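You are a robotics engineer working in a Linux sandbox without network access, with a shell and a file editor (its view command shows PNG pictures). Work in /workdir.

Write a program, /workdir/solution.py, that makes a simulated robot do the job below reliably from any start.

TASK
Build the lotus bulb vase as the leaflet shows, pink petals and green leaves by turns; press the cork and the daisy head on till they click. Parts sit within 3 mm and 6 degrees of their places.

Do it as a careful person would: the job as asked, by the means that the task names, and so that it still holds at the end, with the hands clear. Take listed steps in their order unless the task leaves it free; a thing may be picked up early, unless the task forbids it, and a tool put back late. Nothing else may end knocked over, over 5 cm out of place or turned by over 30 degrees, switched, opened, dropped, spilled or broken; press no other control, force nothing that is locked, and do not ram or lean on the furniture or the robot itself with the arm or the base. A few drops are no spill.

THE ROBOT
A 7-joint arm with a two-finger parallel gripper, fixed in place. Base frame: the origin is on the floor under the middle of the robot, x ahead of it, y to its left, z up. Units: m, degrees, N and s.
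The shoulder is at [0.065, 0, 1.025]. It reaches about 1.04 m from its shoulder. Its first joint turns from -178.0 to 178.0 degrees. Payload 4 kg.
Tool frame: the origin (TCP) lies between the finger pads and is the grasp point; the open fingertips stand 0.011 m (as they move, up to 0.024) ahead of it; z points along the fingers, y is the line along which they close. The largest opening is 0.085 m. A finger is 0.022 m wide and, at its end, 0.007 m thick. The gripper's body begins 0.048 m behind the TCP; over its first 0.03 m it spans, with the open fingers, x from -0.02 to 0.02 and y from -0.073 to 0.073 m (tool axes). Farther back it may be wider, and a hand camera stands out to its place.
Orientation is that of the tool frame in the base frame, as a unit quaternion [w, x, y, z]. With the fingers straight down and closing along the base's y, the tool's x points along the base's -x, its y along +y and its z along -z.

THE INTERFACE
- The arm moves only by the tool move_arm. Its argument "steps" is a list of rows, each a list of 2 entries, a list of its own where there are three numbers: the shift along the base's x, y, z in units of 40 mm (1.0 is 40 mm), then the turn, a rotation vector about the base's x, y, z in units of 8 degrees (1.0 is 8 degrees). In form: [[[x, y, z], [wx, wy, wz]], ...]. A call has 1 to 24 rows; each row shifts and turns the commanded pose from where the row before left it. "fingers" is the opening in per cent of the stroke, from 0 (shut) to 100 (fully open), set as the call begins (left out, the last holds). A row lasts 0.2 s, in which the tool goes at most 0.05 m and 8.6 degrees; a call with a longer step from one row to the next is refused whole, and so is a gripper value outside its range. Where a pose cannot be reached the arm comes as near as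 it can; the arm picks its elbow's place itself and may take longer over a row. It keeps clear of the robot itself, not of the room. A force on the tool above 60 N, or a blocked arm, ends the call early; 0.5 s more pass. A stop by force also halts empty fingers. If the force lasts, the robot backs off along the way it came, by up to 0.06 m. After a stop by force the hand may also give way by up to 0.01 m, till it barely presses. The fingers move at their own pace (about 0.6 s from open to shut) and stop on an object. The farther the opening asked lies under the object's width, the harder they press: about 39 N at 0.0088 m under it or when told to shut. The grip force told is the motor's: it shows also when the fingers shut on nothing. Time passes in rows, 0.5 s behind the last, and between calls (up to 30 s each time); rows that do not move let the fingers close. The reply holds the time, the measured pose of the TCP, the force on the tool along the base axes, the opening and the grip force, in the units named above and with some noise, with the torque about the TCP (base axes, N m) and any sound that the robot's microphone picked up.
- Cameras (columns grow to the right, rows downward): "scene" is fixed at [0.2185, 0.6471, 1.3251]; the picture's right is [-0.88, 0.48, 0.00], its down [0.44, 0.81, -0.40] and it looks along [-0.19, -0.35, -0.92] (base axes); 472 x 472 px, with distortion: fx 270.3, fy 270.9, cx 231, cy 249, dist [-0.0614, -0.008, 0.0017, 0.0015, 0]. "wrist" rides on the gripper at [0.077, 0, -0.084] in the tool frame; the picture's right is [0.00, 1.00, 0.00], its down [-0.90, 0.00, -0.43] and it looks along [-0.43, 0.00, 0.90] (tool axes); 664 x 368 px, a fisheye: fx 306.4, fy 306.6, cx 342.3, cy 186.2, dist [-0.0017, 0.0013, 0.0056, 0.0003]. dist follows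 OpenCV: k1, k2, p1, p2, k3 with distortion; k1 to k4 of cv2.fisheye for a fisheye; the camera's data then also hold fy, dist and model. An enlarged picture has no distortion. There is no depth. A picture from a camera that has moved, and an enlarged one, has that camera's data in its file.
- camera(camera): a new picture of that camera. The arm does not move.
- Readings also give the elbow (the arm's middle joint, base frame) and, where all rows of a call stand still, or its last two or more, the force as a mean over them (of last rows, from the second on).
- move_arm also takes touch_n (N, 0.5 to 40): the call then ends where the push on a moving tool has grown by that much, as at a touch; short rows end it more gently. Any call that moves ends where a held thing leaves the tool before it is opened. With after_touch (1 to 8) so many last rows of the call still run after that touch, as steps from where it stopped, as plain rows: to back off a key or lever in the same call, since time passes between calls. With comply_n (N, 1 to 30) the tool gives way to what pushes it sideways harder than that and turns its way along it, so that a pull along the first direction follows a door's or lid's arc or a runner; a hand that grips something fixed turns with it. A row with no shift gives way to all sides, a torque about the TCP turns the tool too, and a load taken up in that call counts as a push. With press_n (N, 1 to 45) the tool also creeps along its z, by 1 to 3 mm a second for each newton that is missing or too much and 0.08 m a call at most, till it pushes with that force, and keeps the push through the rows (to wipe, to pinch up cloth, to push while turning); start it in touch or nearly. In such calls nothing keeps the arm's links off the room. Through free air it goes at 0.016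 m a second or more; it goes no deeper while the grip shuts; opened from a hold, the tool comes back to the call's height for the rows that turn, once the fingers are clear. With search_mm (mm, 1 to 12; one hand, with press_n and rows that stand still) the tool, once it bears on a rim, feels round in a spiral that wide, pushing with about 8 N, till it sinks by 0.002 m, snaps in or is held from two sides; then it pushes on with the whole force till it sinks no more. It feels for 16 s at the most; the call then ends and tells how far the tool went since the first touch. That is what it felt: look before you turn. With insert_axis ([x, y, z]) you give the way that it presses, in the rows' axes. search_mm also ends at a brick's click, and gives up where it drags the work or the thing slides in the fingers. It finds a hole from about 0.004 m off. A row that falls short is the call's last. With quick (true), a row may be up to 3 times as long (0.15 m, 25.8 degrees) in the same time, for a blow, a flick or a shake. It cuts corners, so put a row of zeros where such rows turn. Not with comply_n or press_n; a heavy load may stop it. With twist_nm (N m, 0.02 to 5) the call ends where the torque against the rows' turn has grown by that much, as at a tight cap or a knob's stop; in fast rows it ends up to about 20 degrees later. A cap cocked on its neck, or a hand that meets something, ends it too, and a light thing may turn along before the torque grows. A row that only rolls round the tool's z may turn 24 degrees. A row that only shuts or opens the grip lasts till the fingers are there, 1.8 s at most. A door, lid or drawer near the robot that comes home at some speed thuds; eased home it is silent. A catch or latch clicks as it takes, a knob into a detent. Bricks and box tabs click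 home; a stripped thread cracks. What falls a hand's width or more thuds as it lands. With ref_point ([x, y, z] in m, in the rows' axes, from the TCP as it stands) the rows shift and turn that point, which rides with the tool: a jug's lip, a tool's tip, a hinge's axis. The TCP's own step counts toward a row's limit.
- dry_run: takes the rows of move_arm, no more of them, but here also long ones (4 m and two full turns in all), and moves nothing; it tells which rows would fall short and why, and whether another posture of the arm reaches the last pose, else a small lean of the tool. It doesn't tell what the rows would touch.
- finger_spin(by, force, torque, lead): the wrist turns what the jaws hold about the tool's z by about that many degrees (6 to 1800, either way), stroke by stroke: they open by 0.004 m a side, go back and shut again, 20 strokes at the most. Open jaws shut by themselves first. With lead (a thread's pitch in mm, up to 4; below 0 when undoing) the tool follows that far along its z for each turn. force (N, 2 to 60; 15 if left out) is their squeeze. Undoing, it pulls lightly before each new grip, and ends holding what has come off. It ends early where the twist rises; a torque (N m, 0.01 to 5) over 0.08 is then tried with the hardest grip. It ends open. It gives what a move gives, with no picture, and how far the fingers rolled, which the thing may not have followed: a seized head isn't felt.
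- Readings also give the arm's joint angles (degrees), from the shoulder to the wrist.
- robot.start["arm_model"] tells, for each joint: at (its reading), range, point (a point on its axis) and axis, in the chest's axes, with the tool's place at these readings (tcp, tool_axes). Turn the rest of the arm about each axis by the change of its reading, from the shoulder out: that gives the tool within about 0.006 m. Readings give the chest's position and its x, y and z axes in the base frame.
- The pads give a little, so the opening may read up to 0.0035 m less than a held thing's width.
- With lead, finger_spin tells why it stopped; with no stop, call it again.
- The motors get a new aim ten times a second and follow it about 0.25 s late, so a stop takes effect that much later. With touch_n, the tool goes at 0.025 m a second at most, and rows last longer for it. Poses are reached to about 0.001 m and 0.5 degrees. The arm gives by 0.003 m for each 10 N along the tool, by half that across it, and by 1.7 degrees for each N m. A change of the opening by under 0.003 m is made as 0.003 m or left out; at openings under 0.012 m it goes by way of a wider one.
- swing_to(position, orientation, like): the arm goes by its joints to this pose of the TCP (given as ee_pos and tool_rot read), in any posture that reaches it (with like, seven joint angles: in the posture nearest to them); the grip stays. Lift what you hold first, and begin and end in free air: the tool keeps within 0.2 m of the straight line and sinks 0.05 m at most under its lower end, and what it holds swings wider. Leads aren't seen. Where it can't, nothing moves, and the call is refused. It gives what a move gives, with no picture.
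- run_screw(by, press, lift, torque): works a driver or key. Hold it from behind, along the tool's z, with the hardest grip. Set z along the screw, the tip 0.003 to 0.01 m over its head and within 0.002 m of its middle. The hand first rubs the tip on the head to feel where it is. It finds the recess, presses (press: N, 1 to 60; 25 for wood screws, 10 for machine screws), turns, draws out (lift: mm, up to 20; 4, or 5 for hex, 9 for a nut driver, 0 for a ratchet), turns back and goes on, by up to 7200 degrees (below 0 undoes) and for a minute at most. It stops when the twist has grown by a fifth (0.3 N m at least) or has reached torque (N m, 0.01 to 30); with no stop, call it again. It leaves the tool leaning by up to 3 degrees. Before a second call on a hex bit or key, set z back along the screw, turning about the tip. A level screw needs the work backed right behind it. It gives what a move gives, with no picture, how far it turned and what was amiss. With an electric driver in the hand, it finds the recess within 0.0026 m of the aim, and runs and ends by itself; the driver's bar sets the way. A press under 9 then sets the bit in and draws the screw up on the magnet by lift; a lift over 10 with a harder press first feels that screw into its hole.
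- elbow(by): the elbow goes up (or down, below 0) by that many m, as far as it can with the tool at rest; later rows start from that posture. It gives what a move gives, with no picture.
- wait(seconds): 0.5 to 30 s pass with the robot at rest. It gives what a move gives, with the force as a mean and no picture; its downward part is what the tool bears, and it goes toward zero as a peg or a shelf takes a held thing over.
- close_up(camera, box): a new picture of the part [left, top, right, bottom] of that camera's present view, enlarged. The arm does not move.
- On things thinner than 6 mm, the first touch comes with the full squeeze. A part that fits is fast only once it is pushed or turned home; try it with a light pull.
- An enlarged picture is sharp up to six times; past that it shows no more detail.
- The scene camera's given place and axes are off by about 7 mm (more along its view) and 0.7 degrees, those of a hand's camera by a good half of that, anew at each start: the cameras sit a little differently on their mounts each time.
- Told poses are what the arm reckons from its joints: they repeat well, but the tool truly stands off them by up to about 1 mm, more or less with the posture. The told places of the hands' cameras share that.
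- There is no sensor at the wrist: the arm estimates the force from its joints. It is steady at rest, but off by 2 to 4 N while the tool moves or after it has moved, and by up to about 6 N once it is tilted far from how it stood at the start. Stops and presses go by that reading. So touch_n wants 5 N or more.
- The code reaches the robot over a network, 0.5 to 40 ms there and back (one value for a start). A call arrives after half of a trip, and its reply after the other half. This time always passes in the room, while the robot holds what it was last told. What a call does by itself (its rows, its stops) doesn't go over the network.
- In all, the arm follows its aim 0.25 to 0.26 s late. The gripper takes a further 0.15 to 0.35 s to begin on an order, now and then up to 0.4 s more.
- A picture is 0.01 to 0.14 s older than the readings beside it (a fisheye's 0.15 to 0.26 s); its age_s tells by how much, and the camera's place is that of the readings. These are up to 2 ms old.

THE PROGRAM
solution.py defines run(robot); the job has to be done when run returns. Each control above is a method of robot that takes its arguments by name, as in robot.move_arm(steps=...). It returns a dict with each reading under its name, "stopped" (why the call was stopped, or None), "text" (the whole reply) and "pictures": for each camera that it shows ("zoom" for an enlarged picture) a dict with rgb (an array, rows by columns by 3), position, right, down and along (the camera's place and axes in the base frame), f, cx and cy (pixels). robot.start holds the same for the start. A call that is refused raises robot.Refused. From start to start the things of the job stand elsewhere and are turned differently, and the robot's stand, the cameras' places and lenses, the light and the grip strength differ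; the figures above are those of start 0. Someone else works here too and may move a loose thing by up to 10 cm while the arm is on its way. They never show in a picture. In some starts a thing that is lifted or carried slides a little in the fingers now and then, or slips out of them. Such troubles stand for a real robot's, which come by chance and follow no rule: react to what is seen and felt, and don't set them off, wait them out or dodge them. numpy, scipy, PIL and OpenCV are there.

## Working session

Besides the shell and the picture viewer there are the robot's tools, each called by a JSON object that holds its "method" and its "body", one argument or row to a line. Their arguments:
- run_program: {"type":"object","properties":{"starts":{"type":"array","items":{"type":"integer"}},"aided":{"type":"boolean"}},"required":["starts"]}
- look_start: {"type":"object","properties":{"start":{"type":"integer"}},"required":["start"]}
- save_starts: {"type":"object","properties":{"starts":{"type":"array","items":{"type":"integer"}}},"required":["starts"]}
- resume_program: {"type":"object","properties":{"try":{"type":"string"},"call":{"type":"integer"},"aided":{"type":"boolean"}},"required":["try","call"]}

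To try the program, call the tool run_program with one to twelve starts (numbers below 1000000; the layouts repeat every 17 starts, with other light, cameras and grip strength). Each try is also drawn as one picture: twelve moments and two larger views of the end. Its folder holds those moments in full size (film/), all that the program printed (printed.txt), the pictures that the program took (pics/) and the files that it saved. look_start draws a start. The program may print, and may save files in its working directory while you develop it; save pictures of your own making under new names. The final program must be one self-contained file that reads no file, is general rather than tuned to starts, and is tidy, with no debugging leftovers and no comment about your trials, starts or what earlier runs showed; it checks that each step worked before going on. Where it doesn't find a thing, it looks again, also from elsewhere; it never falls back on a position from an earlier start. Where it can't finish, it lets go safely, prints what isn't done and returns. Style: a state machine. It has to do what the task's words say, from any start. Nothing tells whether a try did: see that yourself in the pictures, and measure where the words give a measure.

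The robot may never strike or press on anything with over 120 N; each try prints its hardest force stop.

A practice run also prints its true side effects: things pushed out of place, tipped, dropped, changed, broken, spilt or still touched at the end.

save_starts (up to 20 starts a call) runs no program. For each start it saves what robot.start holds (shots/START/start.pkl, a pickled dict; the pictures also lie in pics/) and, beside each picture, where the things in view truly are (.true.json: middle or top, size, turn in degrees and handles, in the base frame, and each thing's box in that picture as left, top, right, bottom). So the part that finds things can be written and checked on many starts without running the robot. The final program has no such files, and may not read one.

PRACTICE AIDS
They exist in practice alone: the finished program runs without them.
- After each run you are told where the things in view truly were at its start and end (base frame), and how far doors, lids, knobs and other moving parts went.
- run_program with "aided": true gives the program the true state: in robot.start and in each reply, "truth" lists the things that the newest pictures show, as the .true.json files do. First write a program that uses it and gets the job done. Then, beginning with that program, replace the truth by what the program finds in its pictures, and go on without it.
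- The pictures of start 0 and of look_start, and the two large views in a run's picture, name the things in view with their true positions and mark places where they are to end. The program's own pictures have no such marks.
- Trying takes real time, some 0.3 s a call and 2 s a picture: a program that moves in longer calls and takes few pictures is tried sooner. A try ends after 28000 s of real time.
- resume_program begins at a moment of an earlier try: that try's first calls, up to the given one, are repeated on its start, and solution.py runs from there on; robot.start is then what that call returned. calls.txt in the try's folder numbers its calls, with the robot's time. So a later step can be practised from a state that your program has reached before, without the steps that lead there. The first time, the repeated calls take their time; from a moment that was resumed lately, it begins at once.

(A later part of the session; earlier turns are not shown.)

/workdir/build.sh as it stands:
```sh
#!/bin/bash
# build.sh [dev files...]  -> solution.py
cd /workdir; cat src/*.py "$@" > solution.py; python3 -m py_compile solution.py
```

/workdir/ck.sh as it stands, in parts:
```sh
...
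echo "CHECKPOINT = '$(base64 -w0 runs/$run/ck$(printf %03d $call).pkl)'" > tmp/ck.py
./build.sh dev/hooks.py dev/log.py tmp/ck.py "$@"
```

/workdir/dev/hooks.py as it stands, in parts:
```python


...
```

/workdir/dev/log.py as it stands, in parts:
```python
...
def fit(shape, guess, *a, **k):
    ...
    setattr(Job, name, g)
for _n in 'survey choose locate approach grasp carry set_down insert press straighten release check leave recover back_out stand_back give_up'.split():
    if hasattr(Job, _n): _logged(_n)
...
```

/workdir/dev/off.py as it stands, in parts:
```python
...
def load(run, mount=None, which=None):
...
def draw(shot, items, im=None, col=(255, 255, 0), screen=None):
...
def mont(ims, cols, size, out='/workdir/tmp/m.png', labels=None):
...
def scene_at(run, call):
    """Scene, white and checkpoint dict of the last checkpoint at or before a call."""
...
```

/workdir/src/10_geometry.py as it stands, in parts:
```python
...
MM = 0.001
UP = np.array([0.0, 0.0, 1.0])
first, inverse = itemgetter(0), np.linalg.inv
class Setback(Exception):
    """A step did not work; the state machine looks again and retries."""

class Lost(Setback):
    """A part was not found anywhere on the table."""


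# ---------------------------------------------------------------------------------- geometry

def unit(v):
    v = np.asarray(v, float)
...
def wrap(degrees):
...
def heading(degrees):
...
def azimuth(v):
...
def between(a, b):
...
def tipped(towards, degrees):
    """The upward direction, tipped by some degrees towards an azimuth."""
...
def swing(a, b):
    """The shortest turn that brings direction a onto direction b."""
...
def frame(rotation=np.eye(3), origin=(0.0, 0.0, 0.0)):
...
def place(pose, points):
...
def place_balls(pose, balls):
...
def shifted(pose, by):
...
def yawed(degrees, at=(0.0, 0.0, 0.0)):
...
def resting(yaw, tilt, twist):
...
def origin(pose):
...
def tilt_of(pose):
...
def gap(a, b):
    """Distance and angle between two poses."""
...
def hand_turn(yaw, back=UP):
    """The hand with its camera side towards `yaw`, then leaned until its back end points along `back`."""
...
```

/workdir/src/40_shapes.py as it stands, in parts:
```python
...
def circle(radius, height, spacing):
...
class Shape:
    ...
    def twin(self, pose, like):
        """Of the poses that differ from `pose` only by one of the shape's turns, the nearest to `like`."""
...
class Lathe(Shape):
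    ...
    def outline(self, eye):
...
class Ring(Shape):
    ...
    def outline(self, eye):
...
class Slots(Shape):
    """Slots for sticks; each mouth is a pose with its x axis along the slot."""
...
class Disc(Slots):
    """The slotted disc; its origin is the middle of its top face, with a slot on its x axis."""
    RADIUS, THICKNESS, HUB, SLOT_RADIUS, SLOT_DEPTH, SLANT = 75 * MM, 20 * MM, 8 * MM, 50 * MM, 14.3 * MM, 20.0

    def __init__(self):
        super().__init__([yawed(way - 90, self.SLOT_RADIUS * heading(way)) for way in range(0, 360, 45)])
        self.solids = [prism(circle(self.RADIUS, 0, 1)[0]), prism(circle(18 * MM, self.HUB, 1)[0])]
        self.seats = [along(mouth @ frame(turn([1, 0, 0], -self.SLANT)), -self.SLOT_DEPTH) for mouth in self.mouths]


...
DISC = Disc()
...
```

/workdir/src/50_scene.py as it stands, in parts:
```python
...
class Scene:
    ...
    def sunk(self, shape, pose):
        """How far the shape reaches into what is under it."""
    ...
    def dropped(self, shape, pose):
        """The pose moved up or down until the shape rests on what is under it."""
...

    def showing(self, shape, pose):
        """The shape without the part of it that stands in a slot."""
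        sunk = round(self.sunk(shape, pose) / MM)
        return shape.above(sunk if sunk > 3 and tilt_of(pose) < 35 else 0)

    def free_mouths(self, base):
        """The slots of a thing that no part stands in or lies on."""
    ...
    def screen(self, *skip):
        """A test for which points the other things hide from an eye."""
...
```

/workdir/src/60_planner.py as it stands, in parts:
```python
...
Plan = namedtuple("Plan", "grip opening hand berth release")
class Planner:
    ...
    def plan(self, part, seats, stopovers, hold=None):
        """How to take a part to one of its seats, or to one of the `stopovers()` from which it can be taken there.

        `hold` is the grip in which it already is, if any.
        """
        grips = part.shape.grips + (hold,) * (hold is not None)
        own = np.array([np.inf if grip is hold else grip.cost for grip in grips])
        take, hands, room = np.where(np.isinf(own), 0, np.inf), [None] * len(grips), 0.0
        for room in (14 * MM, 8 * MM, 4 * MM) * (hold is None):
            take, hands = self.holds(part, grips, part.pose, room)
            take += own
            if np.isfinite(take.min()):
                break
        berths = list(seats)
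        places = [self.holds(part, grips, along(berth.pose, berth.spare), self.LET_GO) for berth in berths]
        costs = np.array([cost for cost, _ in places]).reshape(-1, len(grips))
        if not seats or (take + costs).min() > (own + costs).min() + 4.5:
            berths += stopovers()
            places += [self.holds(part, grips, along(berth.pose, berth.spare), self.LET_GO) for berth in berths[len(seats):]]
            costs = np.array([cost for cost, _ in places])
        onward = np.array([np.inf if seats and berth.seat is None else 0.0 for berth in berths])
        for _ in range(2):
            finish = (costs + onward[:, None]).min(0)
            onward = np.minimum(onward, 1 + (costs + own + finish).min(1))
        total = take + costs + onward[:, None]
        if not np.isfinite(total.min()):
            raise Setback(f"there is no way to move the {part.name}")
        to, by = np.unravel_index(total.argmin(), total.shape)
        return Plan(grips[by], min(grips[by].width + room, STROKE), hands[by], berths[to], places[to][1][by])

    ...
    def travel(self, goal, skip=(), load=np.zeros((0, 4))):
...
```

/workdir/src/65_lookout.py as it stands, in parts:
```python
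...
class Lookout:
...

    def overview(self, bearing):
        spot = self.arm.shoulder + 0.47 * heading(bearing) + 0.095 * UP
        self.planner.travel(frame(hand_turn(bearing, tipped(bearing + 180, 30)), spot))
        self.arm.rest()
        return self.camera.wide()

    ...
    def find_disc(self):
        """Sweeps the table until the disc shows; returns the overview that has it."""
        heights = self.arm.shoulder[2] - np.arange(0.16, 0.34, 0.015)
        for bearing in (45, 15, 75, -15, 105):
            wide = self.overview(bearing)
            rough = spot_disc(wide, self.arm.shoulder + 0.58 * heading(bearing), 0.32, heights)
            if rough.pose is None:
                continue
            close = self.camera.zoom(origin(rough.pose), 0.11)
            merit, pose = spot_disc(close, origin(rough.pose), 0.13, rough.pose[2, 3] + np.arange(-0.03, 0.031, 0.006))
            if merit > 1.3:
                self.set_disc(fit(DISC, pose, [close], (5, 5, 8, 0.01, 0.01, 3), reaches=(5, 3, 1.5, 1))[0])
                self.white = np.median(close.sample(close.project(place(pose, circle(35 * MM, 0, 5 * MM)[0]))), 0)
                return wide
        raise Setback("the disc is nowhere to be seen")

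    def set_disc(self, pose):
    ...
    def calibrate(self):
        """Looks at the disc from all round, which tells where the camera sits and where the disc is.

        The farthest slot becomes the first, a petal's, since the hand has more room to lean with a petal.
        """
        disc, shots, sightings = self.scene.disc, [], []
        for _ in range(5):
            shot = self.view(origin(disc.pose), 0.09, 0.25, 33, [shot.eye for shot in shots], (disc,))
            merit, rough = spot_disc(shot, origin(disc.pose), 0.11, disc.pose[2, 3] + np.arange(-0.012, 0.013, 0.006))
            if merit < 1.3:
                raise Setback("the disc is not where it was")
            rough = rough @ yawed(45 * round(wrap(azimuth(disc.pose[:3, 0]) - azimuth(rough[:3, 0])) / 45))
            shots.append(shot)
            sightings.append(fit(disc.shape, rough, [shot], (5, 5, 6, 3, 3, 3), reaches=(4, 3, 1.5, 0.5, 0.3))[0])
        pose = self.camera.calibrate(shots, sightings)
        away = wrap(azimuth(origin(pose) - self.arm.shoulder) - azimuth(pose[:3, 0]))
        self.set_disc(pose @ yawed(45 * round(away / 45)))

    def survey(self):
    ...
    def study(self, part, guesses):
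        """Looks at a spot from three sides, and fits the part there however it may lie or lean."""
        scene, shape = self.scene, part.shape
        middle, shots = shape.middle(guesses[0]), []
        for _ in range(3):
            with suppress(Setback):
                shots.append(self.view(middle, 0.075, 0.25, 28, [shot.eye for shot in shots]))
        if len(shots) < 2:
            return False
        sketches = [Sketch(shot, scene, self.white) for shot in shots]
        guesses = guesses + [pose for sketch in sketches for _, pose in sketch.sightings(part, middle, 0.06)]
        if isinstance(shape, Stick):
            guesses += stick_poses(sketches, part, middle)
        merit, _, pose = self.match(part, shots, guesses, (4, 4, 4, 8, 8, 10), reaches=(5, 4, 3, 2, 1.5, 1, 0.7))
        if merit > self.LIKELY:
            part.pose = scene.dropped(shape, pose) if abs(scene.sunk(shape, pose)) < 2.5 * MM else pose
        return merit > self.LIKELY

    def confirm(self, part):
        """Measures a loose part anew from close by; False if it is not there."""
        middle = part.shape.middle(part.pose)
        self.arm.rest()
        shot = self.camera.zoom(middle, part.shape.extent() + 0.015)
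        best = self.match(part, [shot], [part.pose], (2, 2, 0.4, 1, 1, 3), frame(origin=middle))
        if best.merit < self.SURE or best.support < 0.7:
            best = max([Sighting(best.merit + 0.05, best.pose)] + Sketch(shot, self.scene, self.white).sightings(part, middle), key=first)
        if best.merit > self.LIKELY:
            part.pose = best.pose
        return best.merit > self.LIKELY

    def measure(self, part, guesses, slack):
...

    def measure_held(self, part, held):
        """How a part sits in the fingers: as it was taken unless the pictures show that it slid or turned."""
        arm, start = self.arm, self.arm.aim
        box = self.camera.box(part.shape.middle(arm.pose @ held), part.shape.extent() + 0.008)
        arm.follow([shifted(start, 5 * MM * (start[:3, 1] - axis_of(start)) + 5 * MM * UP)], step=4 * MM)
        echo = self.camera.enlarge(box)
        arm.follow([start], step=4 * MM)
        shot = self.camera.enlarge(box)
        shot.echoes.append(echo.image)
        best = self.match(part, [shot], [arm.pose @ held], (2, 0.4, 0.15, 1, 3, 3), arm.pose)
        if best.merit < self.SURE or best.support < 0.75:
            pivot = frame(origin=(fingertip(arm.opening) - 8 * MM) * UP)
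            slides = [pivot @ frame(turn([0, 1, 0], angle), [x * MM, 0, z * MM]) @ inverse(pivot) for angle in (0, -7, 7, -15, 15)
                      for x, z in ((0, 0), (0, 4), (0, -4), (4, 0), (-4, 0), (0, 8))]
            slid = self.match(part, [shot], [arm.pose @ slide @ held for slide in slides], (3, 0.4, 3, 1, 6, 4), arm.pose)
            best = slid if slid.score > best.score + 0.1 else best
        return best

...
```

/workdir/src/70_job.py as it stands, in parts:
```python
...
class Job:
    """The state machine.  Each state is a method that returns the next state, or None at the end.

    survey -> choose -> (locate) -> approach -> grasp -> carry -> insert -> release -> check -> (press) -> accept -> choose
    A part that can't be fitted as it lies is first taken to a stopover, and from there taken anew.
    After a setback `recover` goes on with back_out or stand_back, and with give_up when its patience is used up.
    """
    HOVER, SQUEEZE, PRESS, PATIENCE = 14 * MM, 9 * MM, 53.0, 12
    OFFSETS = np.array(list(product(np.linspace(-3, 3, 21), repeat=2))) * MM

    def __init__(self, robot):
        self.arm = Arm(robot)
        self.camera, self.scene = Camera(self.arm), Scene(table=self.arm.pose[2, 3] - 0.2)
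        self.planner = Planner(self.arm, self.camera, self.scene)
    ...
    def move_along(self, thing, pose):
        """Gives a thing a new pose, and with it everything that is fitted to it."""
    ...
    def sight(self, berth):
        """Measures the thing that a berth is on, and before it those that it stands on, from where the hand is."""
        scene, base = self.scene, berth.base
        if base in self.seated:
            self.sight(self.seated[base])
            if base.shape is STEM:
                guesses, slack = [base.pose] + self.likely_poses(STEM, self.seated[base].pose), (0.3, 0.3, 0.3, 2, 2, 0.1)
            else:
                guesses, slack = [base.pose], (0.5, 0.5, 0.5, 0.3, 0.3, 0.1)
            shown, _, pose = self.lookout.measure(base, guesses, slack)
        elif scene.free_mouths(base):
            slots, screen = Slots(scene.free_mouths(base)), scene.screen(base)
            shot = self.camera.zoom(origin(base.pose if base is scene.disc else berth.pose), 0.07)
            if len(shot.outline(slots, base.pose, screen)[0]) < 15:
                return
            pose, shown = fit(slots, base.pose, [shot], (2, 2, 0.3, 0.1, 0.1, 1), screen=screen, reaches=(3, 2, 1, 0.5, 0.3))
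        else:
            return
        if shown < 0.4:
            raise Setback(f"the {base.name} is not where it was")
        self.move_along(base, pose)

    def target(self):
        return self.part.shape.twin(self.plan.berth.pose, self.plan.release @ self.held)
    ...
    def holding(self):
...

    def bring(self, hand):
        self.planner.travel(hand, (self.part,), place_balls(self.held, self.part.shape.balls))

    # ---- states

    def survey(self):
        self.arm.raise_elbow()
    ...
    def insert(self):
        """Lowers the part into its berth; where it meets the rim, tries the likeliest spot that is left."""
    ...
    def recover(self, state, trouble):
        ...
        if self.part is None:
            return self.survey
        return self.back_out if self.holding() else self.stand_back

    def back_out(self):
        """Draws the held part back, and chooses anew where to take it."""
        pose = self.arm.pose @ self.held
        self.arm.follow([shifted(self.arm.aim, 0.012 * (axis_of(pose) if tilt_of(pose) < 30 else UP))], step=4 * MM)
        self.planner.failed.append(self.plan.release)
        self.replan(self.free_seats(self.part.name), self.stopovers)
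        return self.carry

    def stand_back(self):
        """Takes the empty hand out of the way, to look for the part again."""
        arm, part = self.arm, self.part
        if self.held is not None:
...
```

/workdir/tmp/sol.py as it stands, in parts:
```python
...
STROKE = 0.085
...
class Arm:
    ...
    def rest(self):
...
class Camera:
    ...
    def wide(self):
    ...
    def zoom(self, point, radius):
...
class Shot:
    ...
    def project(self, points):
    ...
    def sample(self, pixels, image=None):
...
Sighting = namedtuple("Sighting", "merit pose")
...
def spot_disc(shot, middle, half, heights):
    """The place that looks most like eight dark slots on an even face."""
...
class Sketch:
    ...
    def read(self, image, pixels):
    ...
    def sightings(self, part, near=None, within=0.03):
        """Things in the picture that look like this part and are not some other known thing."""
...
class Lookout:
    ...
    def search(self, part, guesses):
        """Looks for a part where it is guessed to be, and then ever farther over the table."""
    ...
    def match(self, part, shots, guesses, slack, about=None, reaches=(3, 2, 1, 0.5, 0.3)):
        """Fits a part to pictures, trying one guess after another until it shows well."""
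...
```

View /workdir/runs/034_start11/film.png

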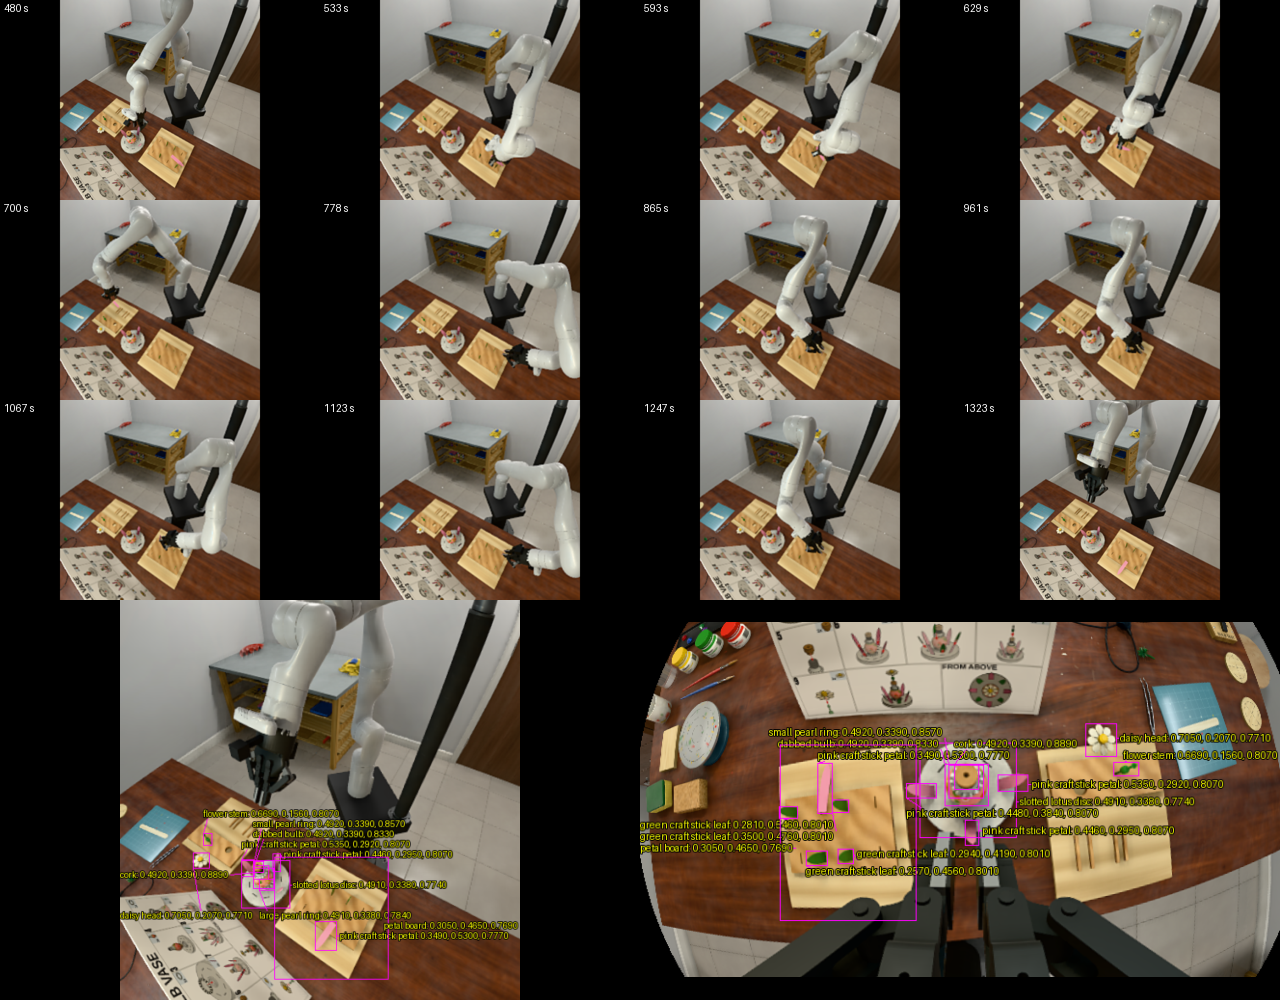

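```bash
cd /workdir && cat > tmp/a.py <<'E'
import sys; sys.path.insert(0,'dev')
from off import *
run='runs/034_start11'
sc,white,d=scene_at(run,420)
sh=load(run,d['mount'],[88,91])
b=sc.boards[0]
sc.parts[7].pose=None
for p in sc.parts:
    if p.name=='petal' and p.pose is not None and tilt_of(p.pose)>60: p.pose=None
ims=[]
for n,s in sh.items():
    slots=Slots(sc.free_mouths(b)); screen=sc.screen(b)
    t=time.time(); res=[]
    for x,y in product(range(-12,13,4),repeat=2):
        pose,shown=fit(slots,shifted(b.pose,[x*MM,y*MM,0]),[s],(2,2,.3,.1,.1,1),screen=screen,reaches=(3,2,1,.5,.3))
        res.append((round(shown,2),x,y,np.round((origin(pose)-origin(b.pose))*1000,1),pose))
    res.sort(key=first,reverse=True)
    print(time.time()-t,[r[:4] for r in res[:8]])
    im=draw(s,[(slots,b.pose)],col=(0,0,255)); ims.append(draw(s,[(slots,res[0][4])],im))
mont(ims,2,600)
E
python3 tmp/a.py; grep -h "disc 0" runs/02[78]*/log.txt | awk '{print $2}' | sort -n | tr '\n' ' '
```

```text
0.6209683418273926 [(np.float64(0.68), 4, 8, array([5.3, 7.2, 0. ])), (np.float64(0.66), 4, 4, array([ 3.5,  5.3, -0. ])), (np.float64(0.6), 8, 8, array([ 7.4,  9.1, -0. ])), (np.float64(0.55), 8, 12, array([ 9.2, 11.1,  0.1])), (np.float64(0.48), 0, 4, array([1.1, 3.2, 0.1])), (np.float64(0.44), 12, 12, array([11.8, 12.9, -0. ])), (np.float64(0.41), 0, 0, array([-0.4,  1.3, -0.1])), (np.float64(0.32), -8, -4, array([-8. , -3.9, -0. ]))]
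0.6619024276733398 [(np.float64(0.54), 8, 4, array([7.1, 5.9, 0.1])), (np.float64(0.46), 4, 4, array([ 4.4,  4.1, -0. ])), (np.float64(0.45), 8, 8, array([ 8. ,  7.6, -0. ])), (np.float64(0.39), 4, 0, array([2.4, 1.2, 0.1])), (np.float64(0.36), 12, 12, array([12.3, 11.7, -0. ])), (np.float64(0.35), 12, 8, array([10.5,  9.1,  0.1])), (np.float64(0.34), 4, 8, array([4. , 7.1, 0. ])), (np.float64(0.31), 0, 0, array([ 0.3,  0. , -0. ]))]
0.52 0.52 0.55 0.55 0.58 0.58 0.60 0.69 0.69 0.69 0.70 0.71 0.74 0.75 0.76 0.78 0.79 0.84 0.84 0.86 0.89 0.89 0.91 0.91 0.92 0.92 0.92 0.92 0.93 0.94 0.94 0.95 0.95 0.95 0.95 0.96 0.96 0.97 0.97 0.97 0.97 0.97 0.98 0.98 0.98 0.99 0.99 0.99 0.99 0.99 0.99 0.99 0.99 0.99 0.99 0.99 0.99 
```

View /workdir/tmp/m.png

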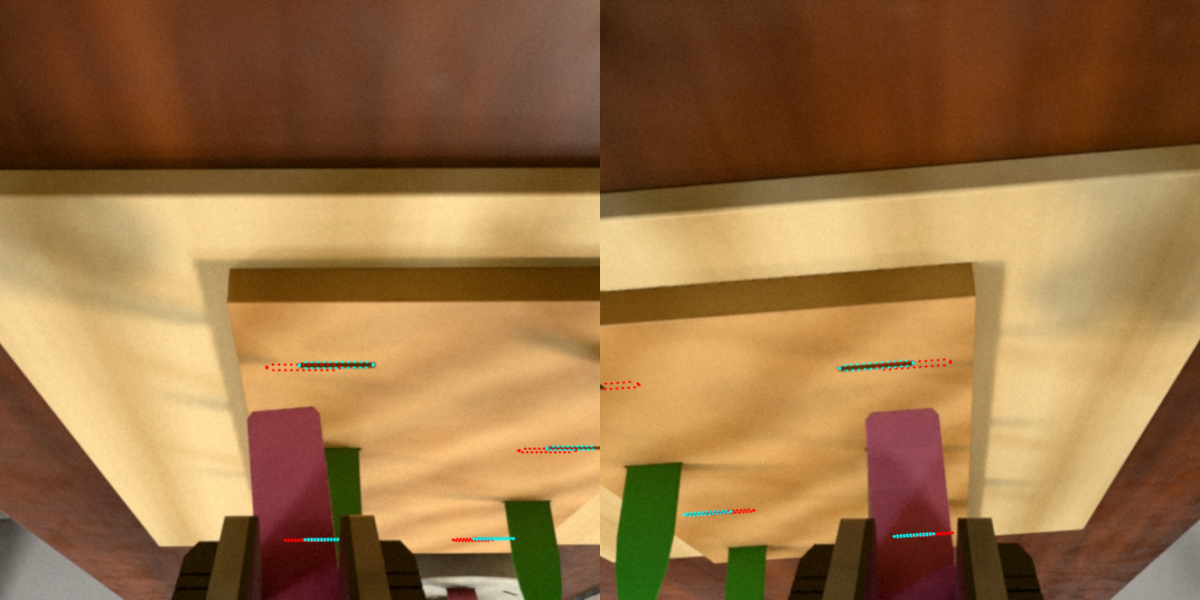

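```bash
cd /workdir && grep -n "disc 0.[56]" runs/02[78]*/log.txt | awk '{print $1,$3,$NF}' | tr '\n' ';'; cat > tmp/a.py <<'E'
import sys,re; sys.path.insert(0,'dev')
from off import *
ims=[];lab=[]
for run in sorted(glob.glob('runs/02[78]_*')):
    call=0
    for l in open(run+'/log.txt'):
        m=re.match(r'[A-Z_]+ .*#(\d+)',l)
        if m: call=int(m[1])
        m=re.search(r'disc (0\.[56]\d).*shot (\d+)',l)
        if m:
            sc,white,d=scene_at(run,call); s=load(run,d['mount'],[int(m[2])])[int(m[2])]
            ims.append(draw(s,[(Slots(sc.free_mouths(sc.disc)),sc.disc.pose)],screen=sc.screen(sc.disc))); lab.append(m[1])
mont(ims[:8],4,330,labels=lab)
E
python3 tmp/a.py
```

```text
runs/027_start11/log.txt:2: 0.52 2;runs/027_start11/log.txt:274: 0.55 74;runs/027_start11/log.txt:281: 0.69 75;runs/027_start11/log.txt:294: 0.69 79;runs/027_start4/log.txt:2: 0.58 2;runs/027_start9/log.txt:2: 0.60 2;runs/027_start9/log.txt:295: 0.69 75;runs/028_start11/log.txt:2: 0.52 2;runs/028_start4/log.txt:2: 0.55 2;runs/028_start9/log.txt:2: 0.58 2;Traceback (most recent call last):
  File "/workdir/tmp/a.py", line 11, in <module>
    sc,white,d=scene_at(run,call); s=load(run,d['mount'],[int(m[2])])[int(m[2])]
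               ~~~~~~~~^^^^^^^^^^
  File "/workdir/dev/off.py", line 39, in scene_at
    f = [f for f in sorted(glob.glob(run + '/ck*.pkl'), key=lambda f: int(f.split('ck')[-1][:-4])) if int(f.split('ck')[-1][:-4]) <= call][-1]
        ~~~~~~~~~~~~~~~~~~~~~~~~~~~~~~~~~~~~~~~~~~~~~~~~~~~~~~~~~~~~~~~~~~~~~~~~~~~~~~~~~~~~~~~~~~~~~~~~~~~~~~~~~~~~~~~~~~~~~~~~~~~~~~~~~~^^^^
IndexError: list index out of range
```

View /workdir/tmp/m.png

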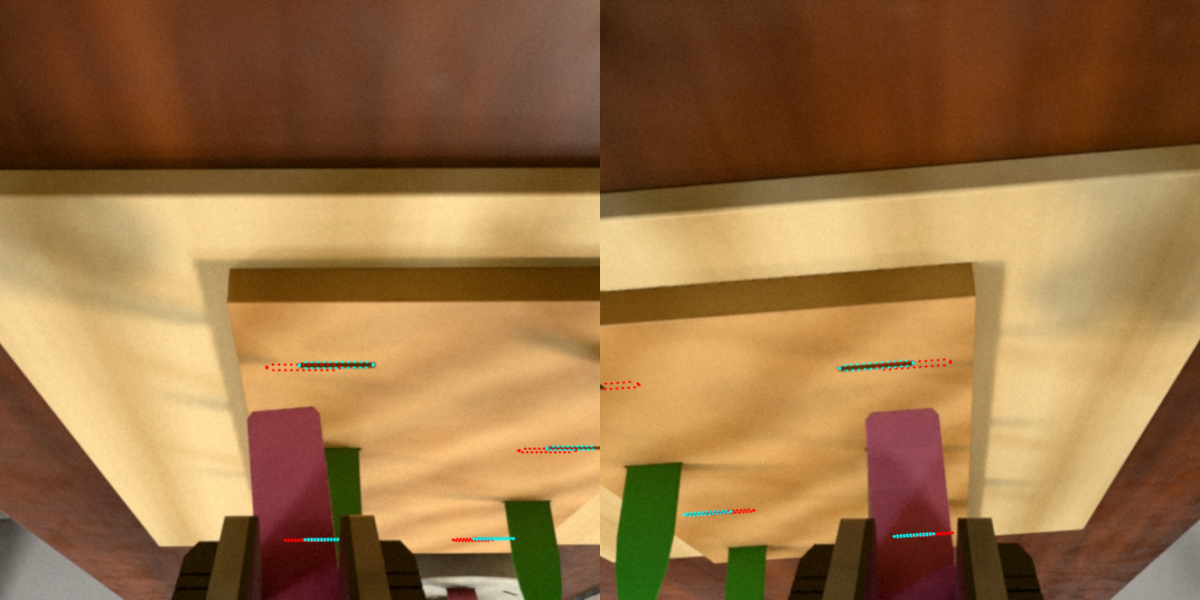

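```bash
cd /workdir && grep "disc 0" runs/034_start11/log.txt | awk '{print $NF}' | tr '\n' ' '; cat > tmp/a.py <<'E'
import sys,re; sys.path.insert(0,'dev')
from off import *
run='runs/034_start11'
sc,white,d=scene_at(run,420)
ns=[int(l.split()[-1]) for l in open(run+'/log.txt') if 'disc 0' in l]
sh=load(run,d['mount'],ns)
b=sc.boards[0]
for p in sc.parts:
    if p.name=='petal' and p.pose is not None and tilt_of(p.pose)>60: p.pose=None
ims=[]
for n,s in sh.items():
    slots=Slots(sc.free_mouths(b)); screen=sc.screen(b)
    t=time.time(); res=[]
    for x,y in product((0,-8,8),repeat=2):
        pose,shown=fit(b.shape,shifted(b.pose,[x*MM,y*MM,0]),[s],(5,5,.1,.01,.01,2),screen=screen,reaches=(6,4,2,1))
        pose2,shown2=fit(slots,pose,[s],(2,2,.3,.1,.1,1),screen=screen,reaches=(3,2,1,.5,.3))
        res.append((round(float(shown),2),round(float(shown2),2),np.round((origin(pose)-origin(b.pose))*1000,1)[:2],np.round((origin(pose2)-origin(b.pose))*1000,1)[:2],pose))
    print(n,'first',res[0][:4],end=' '); res.sort(key=lambda r:r[0]+r[1],reverse=True)
    print('best',res[0][:4])
    ims.append(draw(s,[(slots,res[0][4]),(b.shape,res[0][4])],screen=screen))
mont(ims[:6],3,400)
E
python3 tmp/a.py
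```

```text
88 91 97 103 106 88 first (0.46, 0.58, array([2.2, 3.6]), array([2.1, 3.9])) best (0.61, 0.67, array([6.1, 7.4]), array([5.5, 7.3]))
91 first (0.54, 0.41, array([2.5, 2.1]), array([2.6, 2.1])) best (0.67, 0.56, array([7. , 6.4]), array([6.7, 5.9]))
97 first (0.38, 0.26, array([-1.5, -0.2]), array([-1.6, -0.1])) best (0.77, 0.52, array([5.8, 6.8]), array([5.6, 7.2]))
103 first (0.48, 0.58, array([2.7, 3.5]), array([2.6, 3.6])) best (0.72, 0.79, array([6.2, 7. ]), array([5.8, 6.5]))
106 first (0.38, 0.39, array([-0.5,  0.5]), array([-0.2,  0.7])) best (0.77, 0.47, array([6. , 6.8]), array([6.3, 7.1]))
```

```bash
cd /workdir && python3 - <<'E'
def sub(p,a,b):
    s=open(p).read(); assert s.count(a)==1,(p,a,s.count(a)); open(p,'w').write(s.replace(a,b))
sub('src/10_geometry.py','''class Lost(Setback):
    """A part was not found anywhere on the table."""
''','''class Lost(Setback):
    """A part was not found anywhere on the table."""


class DiscMoved(Setback):
    """The disc's slots do not show where they were."""
''')
sub('src/40_shapes.py','''    RADIUS, THICKNESS, HUB, SLOT_RADIUS, SLOT_DEPTH, SLANT = 75 * MM, 20 * MM, 8 * MM, 50 * MM, 14.3 * MM, 20.0
''','''    RADIUS, THICKNESS, HUB, SLOT_RADIUS, SLOT_DEPTH, SLANT = 75 * MM, 20 * MM, 8 * MM, 50 * MM, 14.3 * MM, 20.0
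    turns = np.arange(0, 360, 45)
''')
sub('src/50_scene.py','''    def showing(self''','''    def settled(self, shape, pose):
        """The pose made to rest exactly on what is under it, if it nearly does so."""
        middle = frame(origin=shape.middle(pose))
        ups = np.array([resting(0, tilt, twist + angle)[2] for tilt, twist, sunk in shape.rests if not sunk for angle in shape.turns])
        up = pose[:3, :3] @ ups[(ups @ pose[2, :3]).argmax()]
        flat = middle @ frame(swing(up, UP)) @ inverse(middle) @ pose
        if between(up, UP) < 4 and abs(self.sunk(shape, flat)) < 1.5 * MM:
            return self.dropped(shape, flat)
        return pose

    def showing(self''')
sub('src/60_planner.py','''        return Plan(grips[by], min(grips[by].width + room, STROKE), hands[by], berths[to], places[to][1][by])''',
'''        room = min(room, 6 * MM) if grips[by].sink.any() else room
        return Plan(grips[by], min(grips[by].width + room, STROKE), hands[by], berths[to], places[to][1][by])''')
sub('src/65_lookout.py','''    def overview(self, bearing):
        spot = self.arm.shoulder + 0.47 * heading(bearing) + 0.095 * UP
        self.planner.travel(frame(hand_turn(bearing, tipped(bearing + 180, 30)), spot))
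''','''    def perch(self, bearing):
        """A high pose of the hand that overlooks the table."""
        return frame(hand_turn(bearing, tipped(bearing + 180, 30)), self.arm.shoulder + 0.47 * heading(bearing) + 0.095 * UP)

    def overview(self, bearing):
        self.planner.travel(self.perch(bearing))
''')
sub('src/65_lookout.py','''            rough = spot_disc(wide, self.arm.shoulder + 0.58 * heading(bearing), 0.32, heights)
            if rough.pose is None:
                continue
            close = self.camera.zoom(origin(rough.pose), 0.11)
            merit, pose = spot_disc(close, origin(rough.pose), 0.13, rough.pose[2, 3] + np.arange(-0.03, 0.031, 0.006))
            if merit > 1.3:
                self.set_disc(fit(DISC, pose, [close], (5, 5, 8, 0.01, 0.01, 3), reaches=(5, 3, 1.5, 1))[0])
                self.white = np.median(close.sample(close.project(place(pose, circle(35 * MM, 0, 5 * MM)[0]))), 0)
                return wide
        raise Setback("the disc is nowhere to be seen")
''','''            pose = self.disc_in(wide, self.arm.shoulder + 0.58 * heading(bearing), heights, 0.03)
            if pose is not None:
                self.set_disc(pose)
                self.white = np.median(wide.sample(wide.project(place(pose, circle(35 * MM, 0, 5 * MM)[0]))), 0)
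                return wide
        raise Setback("the disc is nowhere to be seen")

    def disc_in(self, wide, around, heights, leeway):
        """The disc's pose, if it shows in an overview just taken, with its top within `leeway` of one of the heights."""
        rough = spot_disc(wide, around, 0.32, heights).pose
        if rough is None:
            return None
        close = self.camera.zoom(origin(rough), 0.11)
        merit, pose = spot_disc(close, origin(rough), 0.13, rough[2, 3] + np.arange(-leeway, leeway + MM, 0.006))
        if merit < 1.3:
            return None
        return fit(DISC, pose, [close], (5, 5, 0.1 + leeway / 4 / MM, 0.01, 0.01, 3), reaches=(5, 3, 1.5, 1))[0]
''')
sub('src/65_lookout.py','''            rough = rough @ yawed(45 * round(wrap(azimuth(disc.pose[:3, 0]) - azimuth(rough[:3, 0])) / 45))
            shots.append(shot)
            sightings.append(fit(disc.shape, rough, [shot], (5, 5, 6, 3, 3, 3), reaches=(4, 3, 1.5, 0.5, 0.3))[0])
        pose = self.camera.calibrate(shots, sightings)
        away = wrap(azimuth(origin(pose) - self.arm.shoulder) - azimuth(pose[:3, 0]))
        self.set_disc(pose @ yawed(45 * round(away / 45)))
''','''            shots.append(shot)
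            sightings.append(fit(DISC, DISC.twin(rough, disc.pose), [shot], (5, 5, 6, 3, 3, 3), reaches=(4, 3, 1.5, 0.5, 0.3))[0])
        pose = self.camera.calibrate(shots, sightings)
        self.set_disc(DISC.twin(pose, yawed(azimuth(origin(pose) - self.arm.shoulder))))
''')
sub('src/65_lookout.py','''            part.pose = scene.dropped(shape, pose) if abs(scene.sunk(shape, pose)) < 2.5 * MM else pose
''','''            part.pose = scene.settled(shape, pose)
''')
sub('src/65_lookout.py','''            part.pose = best.pose
        return best.merit > self.LIKELY
''','''            part.pose = self.scene.settled(part.shape, best.pose)
        return best.merit > self.LIKELY
''')
sub('src/65_lookout.py','''    def measure_held(self''','''    def measure_slots(self, base, point):
        """Fits the disc or a board by its free slots from where the hand is; a board may have been nudged."""
        mouths, screen, pose = self.scene.free_mouths(base), self.scene.screen(base), base.pose
        shot = self.camera.zoom(point, 0.07)
        if not mouths or len(shot.outline(Slots(mouths), pose, screen)[0]) < 15:
            return Sighting(1.0, pose)
        if base in self.scene.boards:
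            nudged = [shifted(pose, [x, y, 0]) for x, y in product((0, -8 * MM, 8 * MM), repeat=2)]
            pose = max((fit(base.shape, guess, [shot], (5, 5, 0.1, 0.01, 0.01, 2), screen=screen, reaches=(6, 4, 2, 1))[::-1]
                        for guess in nudged), key=first)[1]
        return Sighting(*fit(Slots(mouths), pose, [shot], (2, 2, 0.3, 0.1, 0.1, 1), screen=screen, reaches=(3, 2, 1, 0.5, 0.3))[::-1])

    def measure_held(self''')
s=open('src/70_job.py').read()
a=s.index("        elif scene.free_mouths(base):"); b=s.index("        self.move_along(base, pose)\n\n    def target")
s=s[:a]+'''        elif base is scene.ground:
            return
        else:
            shown, pose = self.lookout.measure_slots(base, origin(base.pose if base is scene.disc else berth.pose))
        if shown < 0.4:
            raise (DiscMoved if base is scene.disc else Setback)(f"the {base.name} is not where it was")
'''+s[b:]
open('src/70_job.py','w').write(s)
sub('src/70_job.py','''    def bring(self, hand):
        self.planner.travel(hand, (self.part,), place_balls(self.held, self.part.shape.balls))
''','''    def bring(self, hand):
        if self.holding():
            self.planner.travel(hand, (self.part,), place_balls(self.held, self.part.shape.balls))
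        else:
            self.planner.travel(hand)
''')
sub('src/70_job.py','''            return self.survey
        return self.back_out if self.holding() else self.stand_back
''','''            return self.survey
        if isinstance(trouble, DiscMoved):
            return self.find_disc
        return self.back_out if self.holding() else self.stand_back

    def find_disc(self):
        disc = self.scene.disc
        self.bring(self.lookout.perch(azimuth(origin(disc.pose) - self.arm.shoulder)))
        self.arm.rest()
        pose = self.lookout.disc_in(self.camera.wide(), origin(disc.pose), [disc.pose[2, 3]], 0.0)
        if pose is not None:
            self.move_along(disc, DISC.twin(pose, disc.pose))
        return self.back_out if self.holding() else self.stand_back
''')
sub('src/70_job.py',"After a setback `recover` goes on with back_out or stand_back,","After a setback `recover` goes on with find_disc, back_out or stand_back,")
sub('dev/log.py',"stand_back give_up'","stand_back give_up find_disc'")
E
./build.sh dev/hooks.py dev/log.py; python3 - <<'E'
import sys; sys.path.insert(0,'/workdir/dev')
from off import *
import os; os.chdir('/workdir')
sc,white,d=scene_at('runs/028_start11',50)
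for p in sc.parts:
    q=sc.settled(p.shape,p.pose); print(p.name,np.round(np.array(gap(p.pose,q))*[1000,1],2),end='; ')
E
```

```text
large ring [0.12 0.13]; bulb [0. 0.]; small ring [0.1  0.12]; cork [0.01 0.02]; petal [0. 0.]; petal [0. 0.]; petal [0. 0.]; petal [0. 0.]; leaf [0. 0.]; leaf [0. 0.]; leaf [0. 0.]; leaf [0. 0.]; stem [0. 0.]; daisy [0.04 0.15]; 
```

```bash
cd /workdir && python3 - <<'E'
import sys; sys.path.insert(0,'/workdir/dev')
from off import *
for run in ['runs/028_start11','runs/028_start4','runs/028_start9']:
    sc,white,d=scene_at(run,60); s=load(run,None,[1])[1]
    print(white,np.median(s.sample(s.project(place(sc.disc.pose,circle(35*MM,0,5*MM)[0]))),0))
E
./build.sh dev/hooks.py dev/log.py
```

```text
[239.24 233.48 209.83] [230.91 224.51 203.83]
[201.53 202.93 190.19] [222.51 225.33 209.81]
[235.93 215.31 190.98] [212.22 192.76 170.6 ]
```

{"method": "run_program", "body": {
  "starts": [34,35,36,46]
}}

```text
start 34: the program ran to its end; ended at 806 s after 523 calls; force stops 0; side effects: none; picture: runs/035_start34/film.png
truly, at the start (base frame, m): slotted lotus disc middle [0.407, 0.462, 0.774], turned 140.0 degrees; pink craft stick petal middle [0.111, 0.598, 0.812], turned 48.0 degrees; pink craft stick petal middle [0.202, 0.624, 0.812], turned 48.0 degrees; green craft stick leaf middle [0.147, 0.566, 0.801], turned 48.0 degrees; green craft stick leaf middle [0.163, 0.659, 0.801], turned 48.0 degrees; large pearl ring middle [0.46, 0.269, 0.779], turned -45.0 degrees; dabbed bulb middle [0.566, 0.405, 0.823], turned 107.0 degrees; small pearl ring middle [0.509, 0.219, 0.778], turned -45.0 degrees; flower stem middle [0.597, 0.301, 0.807], turned -45.0 degrees; cork middle [0.663, 0.171, 0.772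], turned 66.0 degrees; daisy head middle [0.435, 0.157, 0.775], turned 100.0 degrees; trimmings board middle [0.537, 0.255, 0.77], turned -45.0 degrees; tweezers middle [0.769, 0.307, 0.764], turned -45.0 degrees; tweezers arm middle [0.767, 0.295, 0.764], turned to -0.0 degrees (shut 0.0, open 4.0)
truly, at the end (base frame, m): slotted lotus disc middle [0.407, 0.462, 0.774], turned 140.0 degrees; pink craft stick petal middle [0.367, 0.414, 0.807], turned -40.0 degrees; green craft stick leaf middle [0.349, 0.456, 0.797], turned 95.0 degrees; pink craft stick petal middle [0.359, 0.503, 0.807], turned 50.0 degrees; green craft stick leaf middle [0.465, 0.468, 0.797], turned 95.0 degrees; pink craft stick petal middle [0.456, 0.421, 0.807], turned 50.0 degrees; green craft stick leaf middle [0.402, 0.52, 0.797], turned 5.0 degrees; pink craft stick petal middle [0.448, 0.51, 0.807], turned -40.0 degrees; green craft stick leaf middle [0.412, 0.404, 0.797], turned 5.0 degrees; dabbed bulb middle [0.407, 0.463, 0.833], turned 125.0 degrees; small pearl ring middle [0.407, 0.462, 0.857], turned -6.0 degrees; flower stem middle [0.408, 0.464, 0.921], turned -13.0 degrees; cork middle [0.407, 0.463, 0.889], turned 119.0 degrees; daisy head middle [0.408, 0.465, 0.964], turned -117.0 degrees; trimmings board middle [0.537, 0.255, 0.77], turned -45.0 degrees; petal board middle [0.192, 0.578, 0.769], turned -42.0 degrees
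truly, parts that move: tweezers arm turns from 0 (shut) to 4 (open) degrees: -0 at the start, -0 to -0 on the way, -0 at the end
The vase is built.
calls 523 shots 109 cpu 65

start 35: the program ran to its end; ended at 579 s after 301 calls; force stops 0; side effects: none; picture: runs/035_start35/film.png
truly, at the start (base frame, m): slotted lotus disc middle [0.377, 0.407, 0.774], turned -42.0 degrees; pink craft stick petal middle [0.093, 0.596, 0.812], turned 38.0 degrees; green craft stick leaf middle [0.154, 0.519, 0.801], turned 38.0 degrees; pink craft stick petal middle [0.187, 0.606, 0.812], turned 38.0 degrees; green craft stick leaf middle [0.123, 0.558, 0.801], turned 38.0 degrees; pink craft stick petal middle [0.186, 0.478, 0.812], turned 38.0 degrees; green craft stick leaf middle [0.155, 0.647, 0.801], turned 38.0 degrees; pink craft stick petal middle [0.249, 0.528, 0.812], turned 38.0 degrees; green craft stick leaf middle [0.216, 0.568, 0.801], turned 38.0 degrees; large pearl ring middle [0.421, 0.232, 0.779], turned -47.0 degrees; dabbed bulb middle [0.501, 0.3, 0.825], turned -47.0 degrees; small pearl ring middle [0.469, 0.181, 0.778], turned -47.0 degrees; flower stem middle [0.56, 0.26, 0.807], turned -47.0 degrees; cork middle [0.598, 0.361, 0.771], turned 75.0 degrees; daisy head middle [0.546, 0.157, 0.779], turned -47.0 degrees; trimmings board middle [0.498, 0.216, 0.77], turned -47.0 degrees
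truly, at the end (base frame, m): slotted lotus disc middle [0.377, 0.407, 0.774], turned -42.0 degrees; pink craft stick petal middle [0.093, 0.596, 0.812], turned 38.0 degrees; green craft stick leaf middle [0.154, 0.519, 0.801], turned 38.0 degrees; pink craft stick petal middle [0.187, 0.606, 0.812], turned 38.0 degrees; green craft stick leaf middle [0.123, 0.558, 0.801], turned 38.0 degrees; pink craft stick petal middle [0.186, 0.478, 0.812], turned 38.0 degrees; green craft stick leaf middle [0.155, 0.647, 0.801], turned 38.0 degrees; pink craft stick petal middle [0.249, 0.528, 0.812], turned 38.0 degrees; green craft stick leaf middle [0.216, 0.568, 0.801], turned 38.0 degrees; large pearl ring middle [0.377, 0.408, 0.784], turned -35.0 degrees; dabbed bulb middle [0.377, 0.408, 0.833], turned -37.0 degrees; small pearl ring middle [0.377, 0.408, 0.857], turned -25.0 degrees; flower stem middle [0.56, 0.26, 0.807], turned -47.0 degrees; cork middle [0.598, 0.361, 0.771], turned 75.0 degrees; daisy head middle [0.546, 0.157, 0.779], turned -47.0 degrees; trimmings board middle [0.498, 0.216, 0.77], turned -47.0 degrees
142 Setback: there is no way to move the cork
155 Setback: there is no way to move the cork
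168 Setback: there is no way to move the cork
181 Setback: there is no way to move the cork
194 Setback: there is no way to move the cork
207 Setback: there is no way to move the cork
220 Setback: there is no way to move the cork
233 Setback: there is no way to move the cork
246 Setback: there is no way to move the cork
259 Setback: there is no way to move the cork
272 Setback: there is no way to move the cork
285 Setback: there is no way to move the cork
298 Setback: there is no way to move the cork
Not done: cork, petal, petal, petal, petal, leaf, leaf, leaf, leaf, stem, daisy.
calls 301 shots 72 cpu 126

start 36: the program ran to its end; ended at 392 s after 224 calls; force stops 0; side effects: none; picture: runs/035_start36/film.png
truly, at the start (base frame, m): slotted lotus disc middle [0.451, 0.411, 0.774], turned -43.0 degrees; pink craft stick petal middle [0.179, 0.602, 0.812], turned 51.0 degrees; green craft stick leaf middle [0.255, 0.54, 0.801], turned 51.0 degrees; pink craft stick petal middle [0.268, 0.633, 0.812], turned 51.0 degrees; green craft stick leaf middle [0.216, 0.572, 0.801], turned 51.0 degrees; pink craft stick petal middle [0.295, 0.508, 0.812], turned 51.0 degrees; pink craft stick petal middle [0.346, 0.57, 0.812], turned 51.0 degrees; green craft stick leaf middle [0.305, 0.603, 0.801], turned 51.0 degrees; large pearl ring middle [0.532, 0.261, 0.779], turned -49.0 degrees; dabbed bulb middle [0.762, 0.429, 0.786], turned 136.0 degrees; small pearl ring middle [0.578, 0.208, 0.778], turned -49.0 degrees; cork middle [0.601, 0.101, 0.779], turned 177.0 degrees; daisy head middle [0.429, 0.238, 0.771], turned -7.0 degrees; petal board middle [0.261, 0.587, 0.769], turned -39.0 degrees
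truly, at the end (base frame, m): slotted lotus disc middle [0.451, 0.411, 0.774], turned -43.0 degrees; pink craft stick petal middle [0.179, 0.602, 0.812], turned 51.0 degrees; green craft stick leaf middle [0.255, 0.54, 0.801], turned 51.0 degrees; pink craft stick petal middle [0.268, 0.633, 0.812], turned 51.0 degrees; green craft stick leaf middle [0.216, 0.572, 0.801], turned 51.0 degrees; pink craft stick petal middle [0.295, 0.508, 0.812], turned 51.0 degrees; green craft stick leaf middle [0.228, 0.666, 0.801], turned 51.0 degrees; pink craft stick petal middle [0.346, 0.57, 0.812], turned 51.0 degrees; green craft stick leaf middle [0.305, 0.603, 0.801], turned 51.0 degrees; large pearl ring middle [0.451, 0.41, 0.784], turned -35.0 degrees; dabbed bulb middle [0.762, 0.429, 0.786], turned 136.0 degrees; small pearl ring middle [0.578, 0.208, 0.778], turned -49.0 degrees; flower stem middle [0.672, 0.283, 0.807], turned -49.0 degrees; cork middle [0.601, 0.101, 0.779], turned 177.0 degrees; daisy head middle [0.429, 0.238, 0.771], turned -7.0 degrees; trimmings board middle [0.609, 0.242, 0.77], turned -49.0 degrees
77 Setback: there is no way to move the bulb
89 Setback: there is no way to move the bulb
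101 Setback: there is no way to move the bulb
113 Setback: there is no way to move the bulb
125 Setback: there is no way to move the bulb
137 Setback: there is no way to move the bulb
149 Setback: there is no way to move the bulb
161 Setback: there is no way to move the bulb
173 Setback: there is no way to move the bulb
185 Setback: there is no way to move the bulb
197 Setback: there is no way to move the bulb
209 Setback: there is no way to move the bulb
221 Setback: there is no way to move the bulb
Not done: bulb, small ring, cork, petal, petal, petal, petal, leaf, leaf, leaf, leaf, stem, daisy.
calls 224 shots 58 cpu 71

start 46: the program ran to its end; ended at 676 s after 398 calls; force stops 0; side effects: none; picture: runs/035_start46/film.png
truly, at the start (base frame, m): slotted lotus disc middle [0.467, 0.298, 0.774], turned 137.0 degrees; pink craft stick petal middle [0.181, 0.47, 0.812], turned 46.0 degrees; green craft stick leaf middle [0.252, 0.401, 0.801], turned 46.0 degrees; pink craft stick petal middle [0.273, 0.492, 0.812], turned 46.0 degrees; green craft stick leaf middle [0.216, 0.436, 0.801], turned 46.0 degrees; pink craft stick petal middle [0.289, 0.365, 0.812], turned 46.0 degrees; green craft stick leaf middle [0.236, 0.529, 0.801], turned 46.0 degrees; pink craft stick petal middle [0.345, 0.422, 0.812], turned 46.0 degrees; green craft stick leaf middle [0.307, 0.459, 0.801], turned 46.0 degrees; large pearl ring middle [0.524, 0.105, 0.779], turned -42.0 degrees; dabbed bulb middle [0.598, 0.179, 0.825], turned -42.0 degrees; small pearl ring middle [0.576, 0.058, 0.778], turned -42.0 degrees; flower stem middle [0.66, 0.144, 0.807], turned -42.0 degrees; cork middle [0.669, 0.204, 0.779], turned 31.0 degrees; daisy head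 middle [0.423, 0.103, 0.771], turned -7.0 degrees; trimmings board middle [0.603, 0.095, 0.77], turned -42.0 degrees
truly, at the end (base frame, m): slotted lotus disc middle [0.467, 0.298, 0.774], turned 137.0 degrees; pink craft stick petal middle [0.181, 0.47, 0.812], turned 46.0 degrees; green craft stick leaf middle [0.251, 0.401, 0.801], turned 46.0 degrees; pink craft stick petal middle [0.529, 0.388, 0.772], turned -36.0 degrees; green craft stick leaf middle [0.216, 0.436, 0.801], turned 46.0 degrees; pink craft stick petal middle [0.289, 0.365, 0.812], turned 46.0 degrees; green craft stick leaf middle [0.236, 0.528, 0.801], turned 46.0 degrees; pink craft stick petal middle [0.345, 0.422, 0.812], turned 46.0 degrees; green craft stick leaf middle [0.307, 0.459, 0.801], turned 46.0 degrees; large pearl ring middle [0.467, 0.298, 0.784], turned -36.0 degrees; dabbed bulb middle [0.467, 0.299, 0.833], turned -30.0 degrees; small pearl ring middle [0.467, 0.299, 0.857], turned -57.0 degrees; flower stem middle [0.66, 0.144, 0.807], turned -42.0 degrees; cork middle [0.467, 0.299, 0.889], turned 9.0 degrees; daisy head middle [0.423, 0.103, 0.771], turned -7.0 degrees; lotus leaflet middle [0.575, 0.581, 0.893], turned -43.0 degrees
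226 Setback: the petal slipped out
258 Setback: the fingers missed the petal
271 Setback: there is no way to move the petal
284 Setback: there is no way to move the petal
296 Setback: there is no way to move the petal
309 Setback: there is no way to move the petal
321 Setback: there is no way to move the petal
334 Setback: there is no way to move the petal
346 Setback: there is no way to move the petal
359 Setback: there is no way to move the petal
371 Setback: there is no way to move the petal
383 Setback: there is no way to move the petal
395 Setback: there is no way to move the petal
Not done: petal, petal, petal, petal, leaf, leaf, leaf, leaf, stem, daisy.
calls 398 shots 85 cpu 94
```

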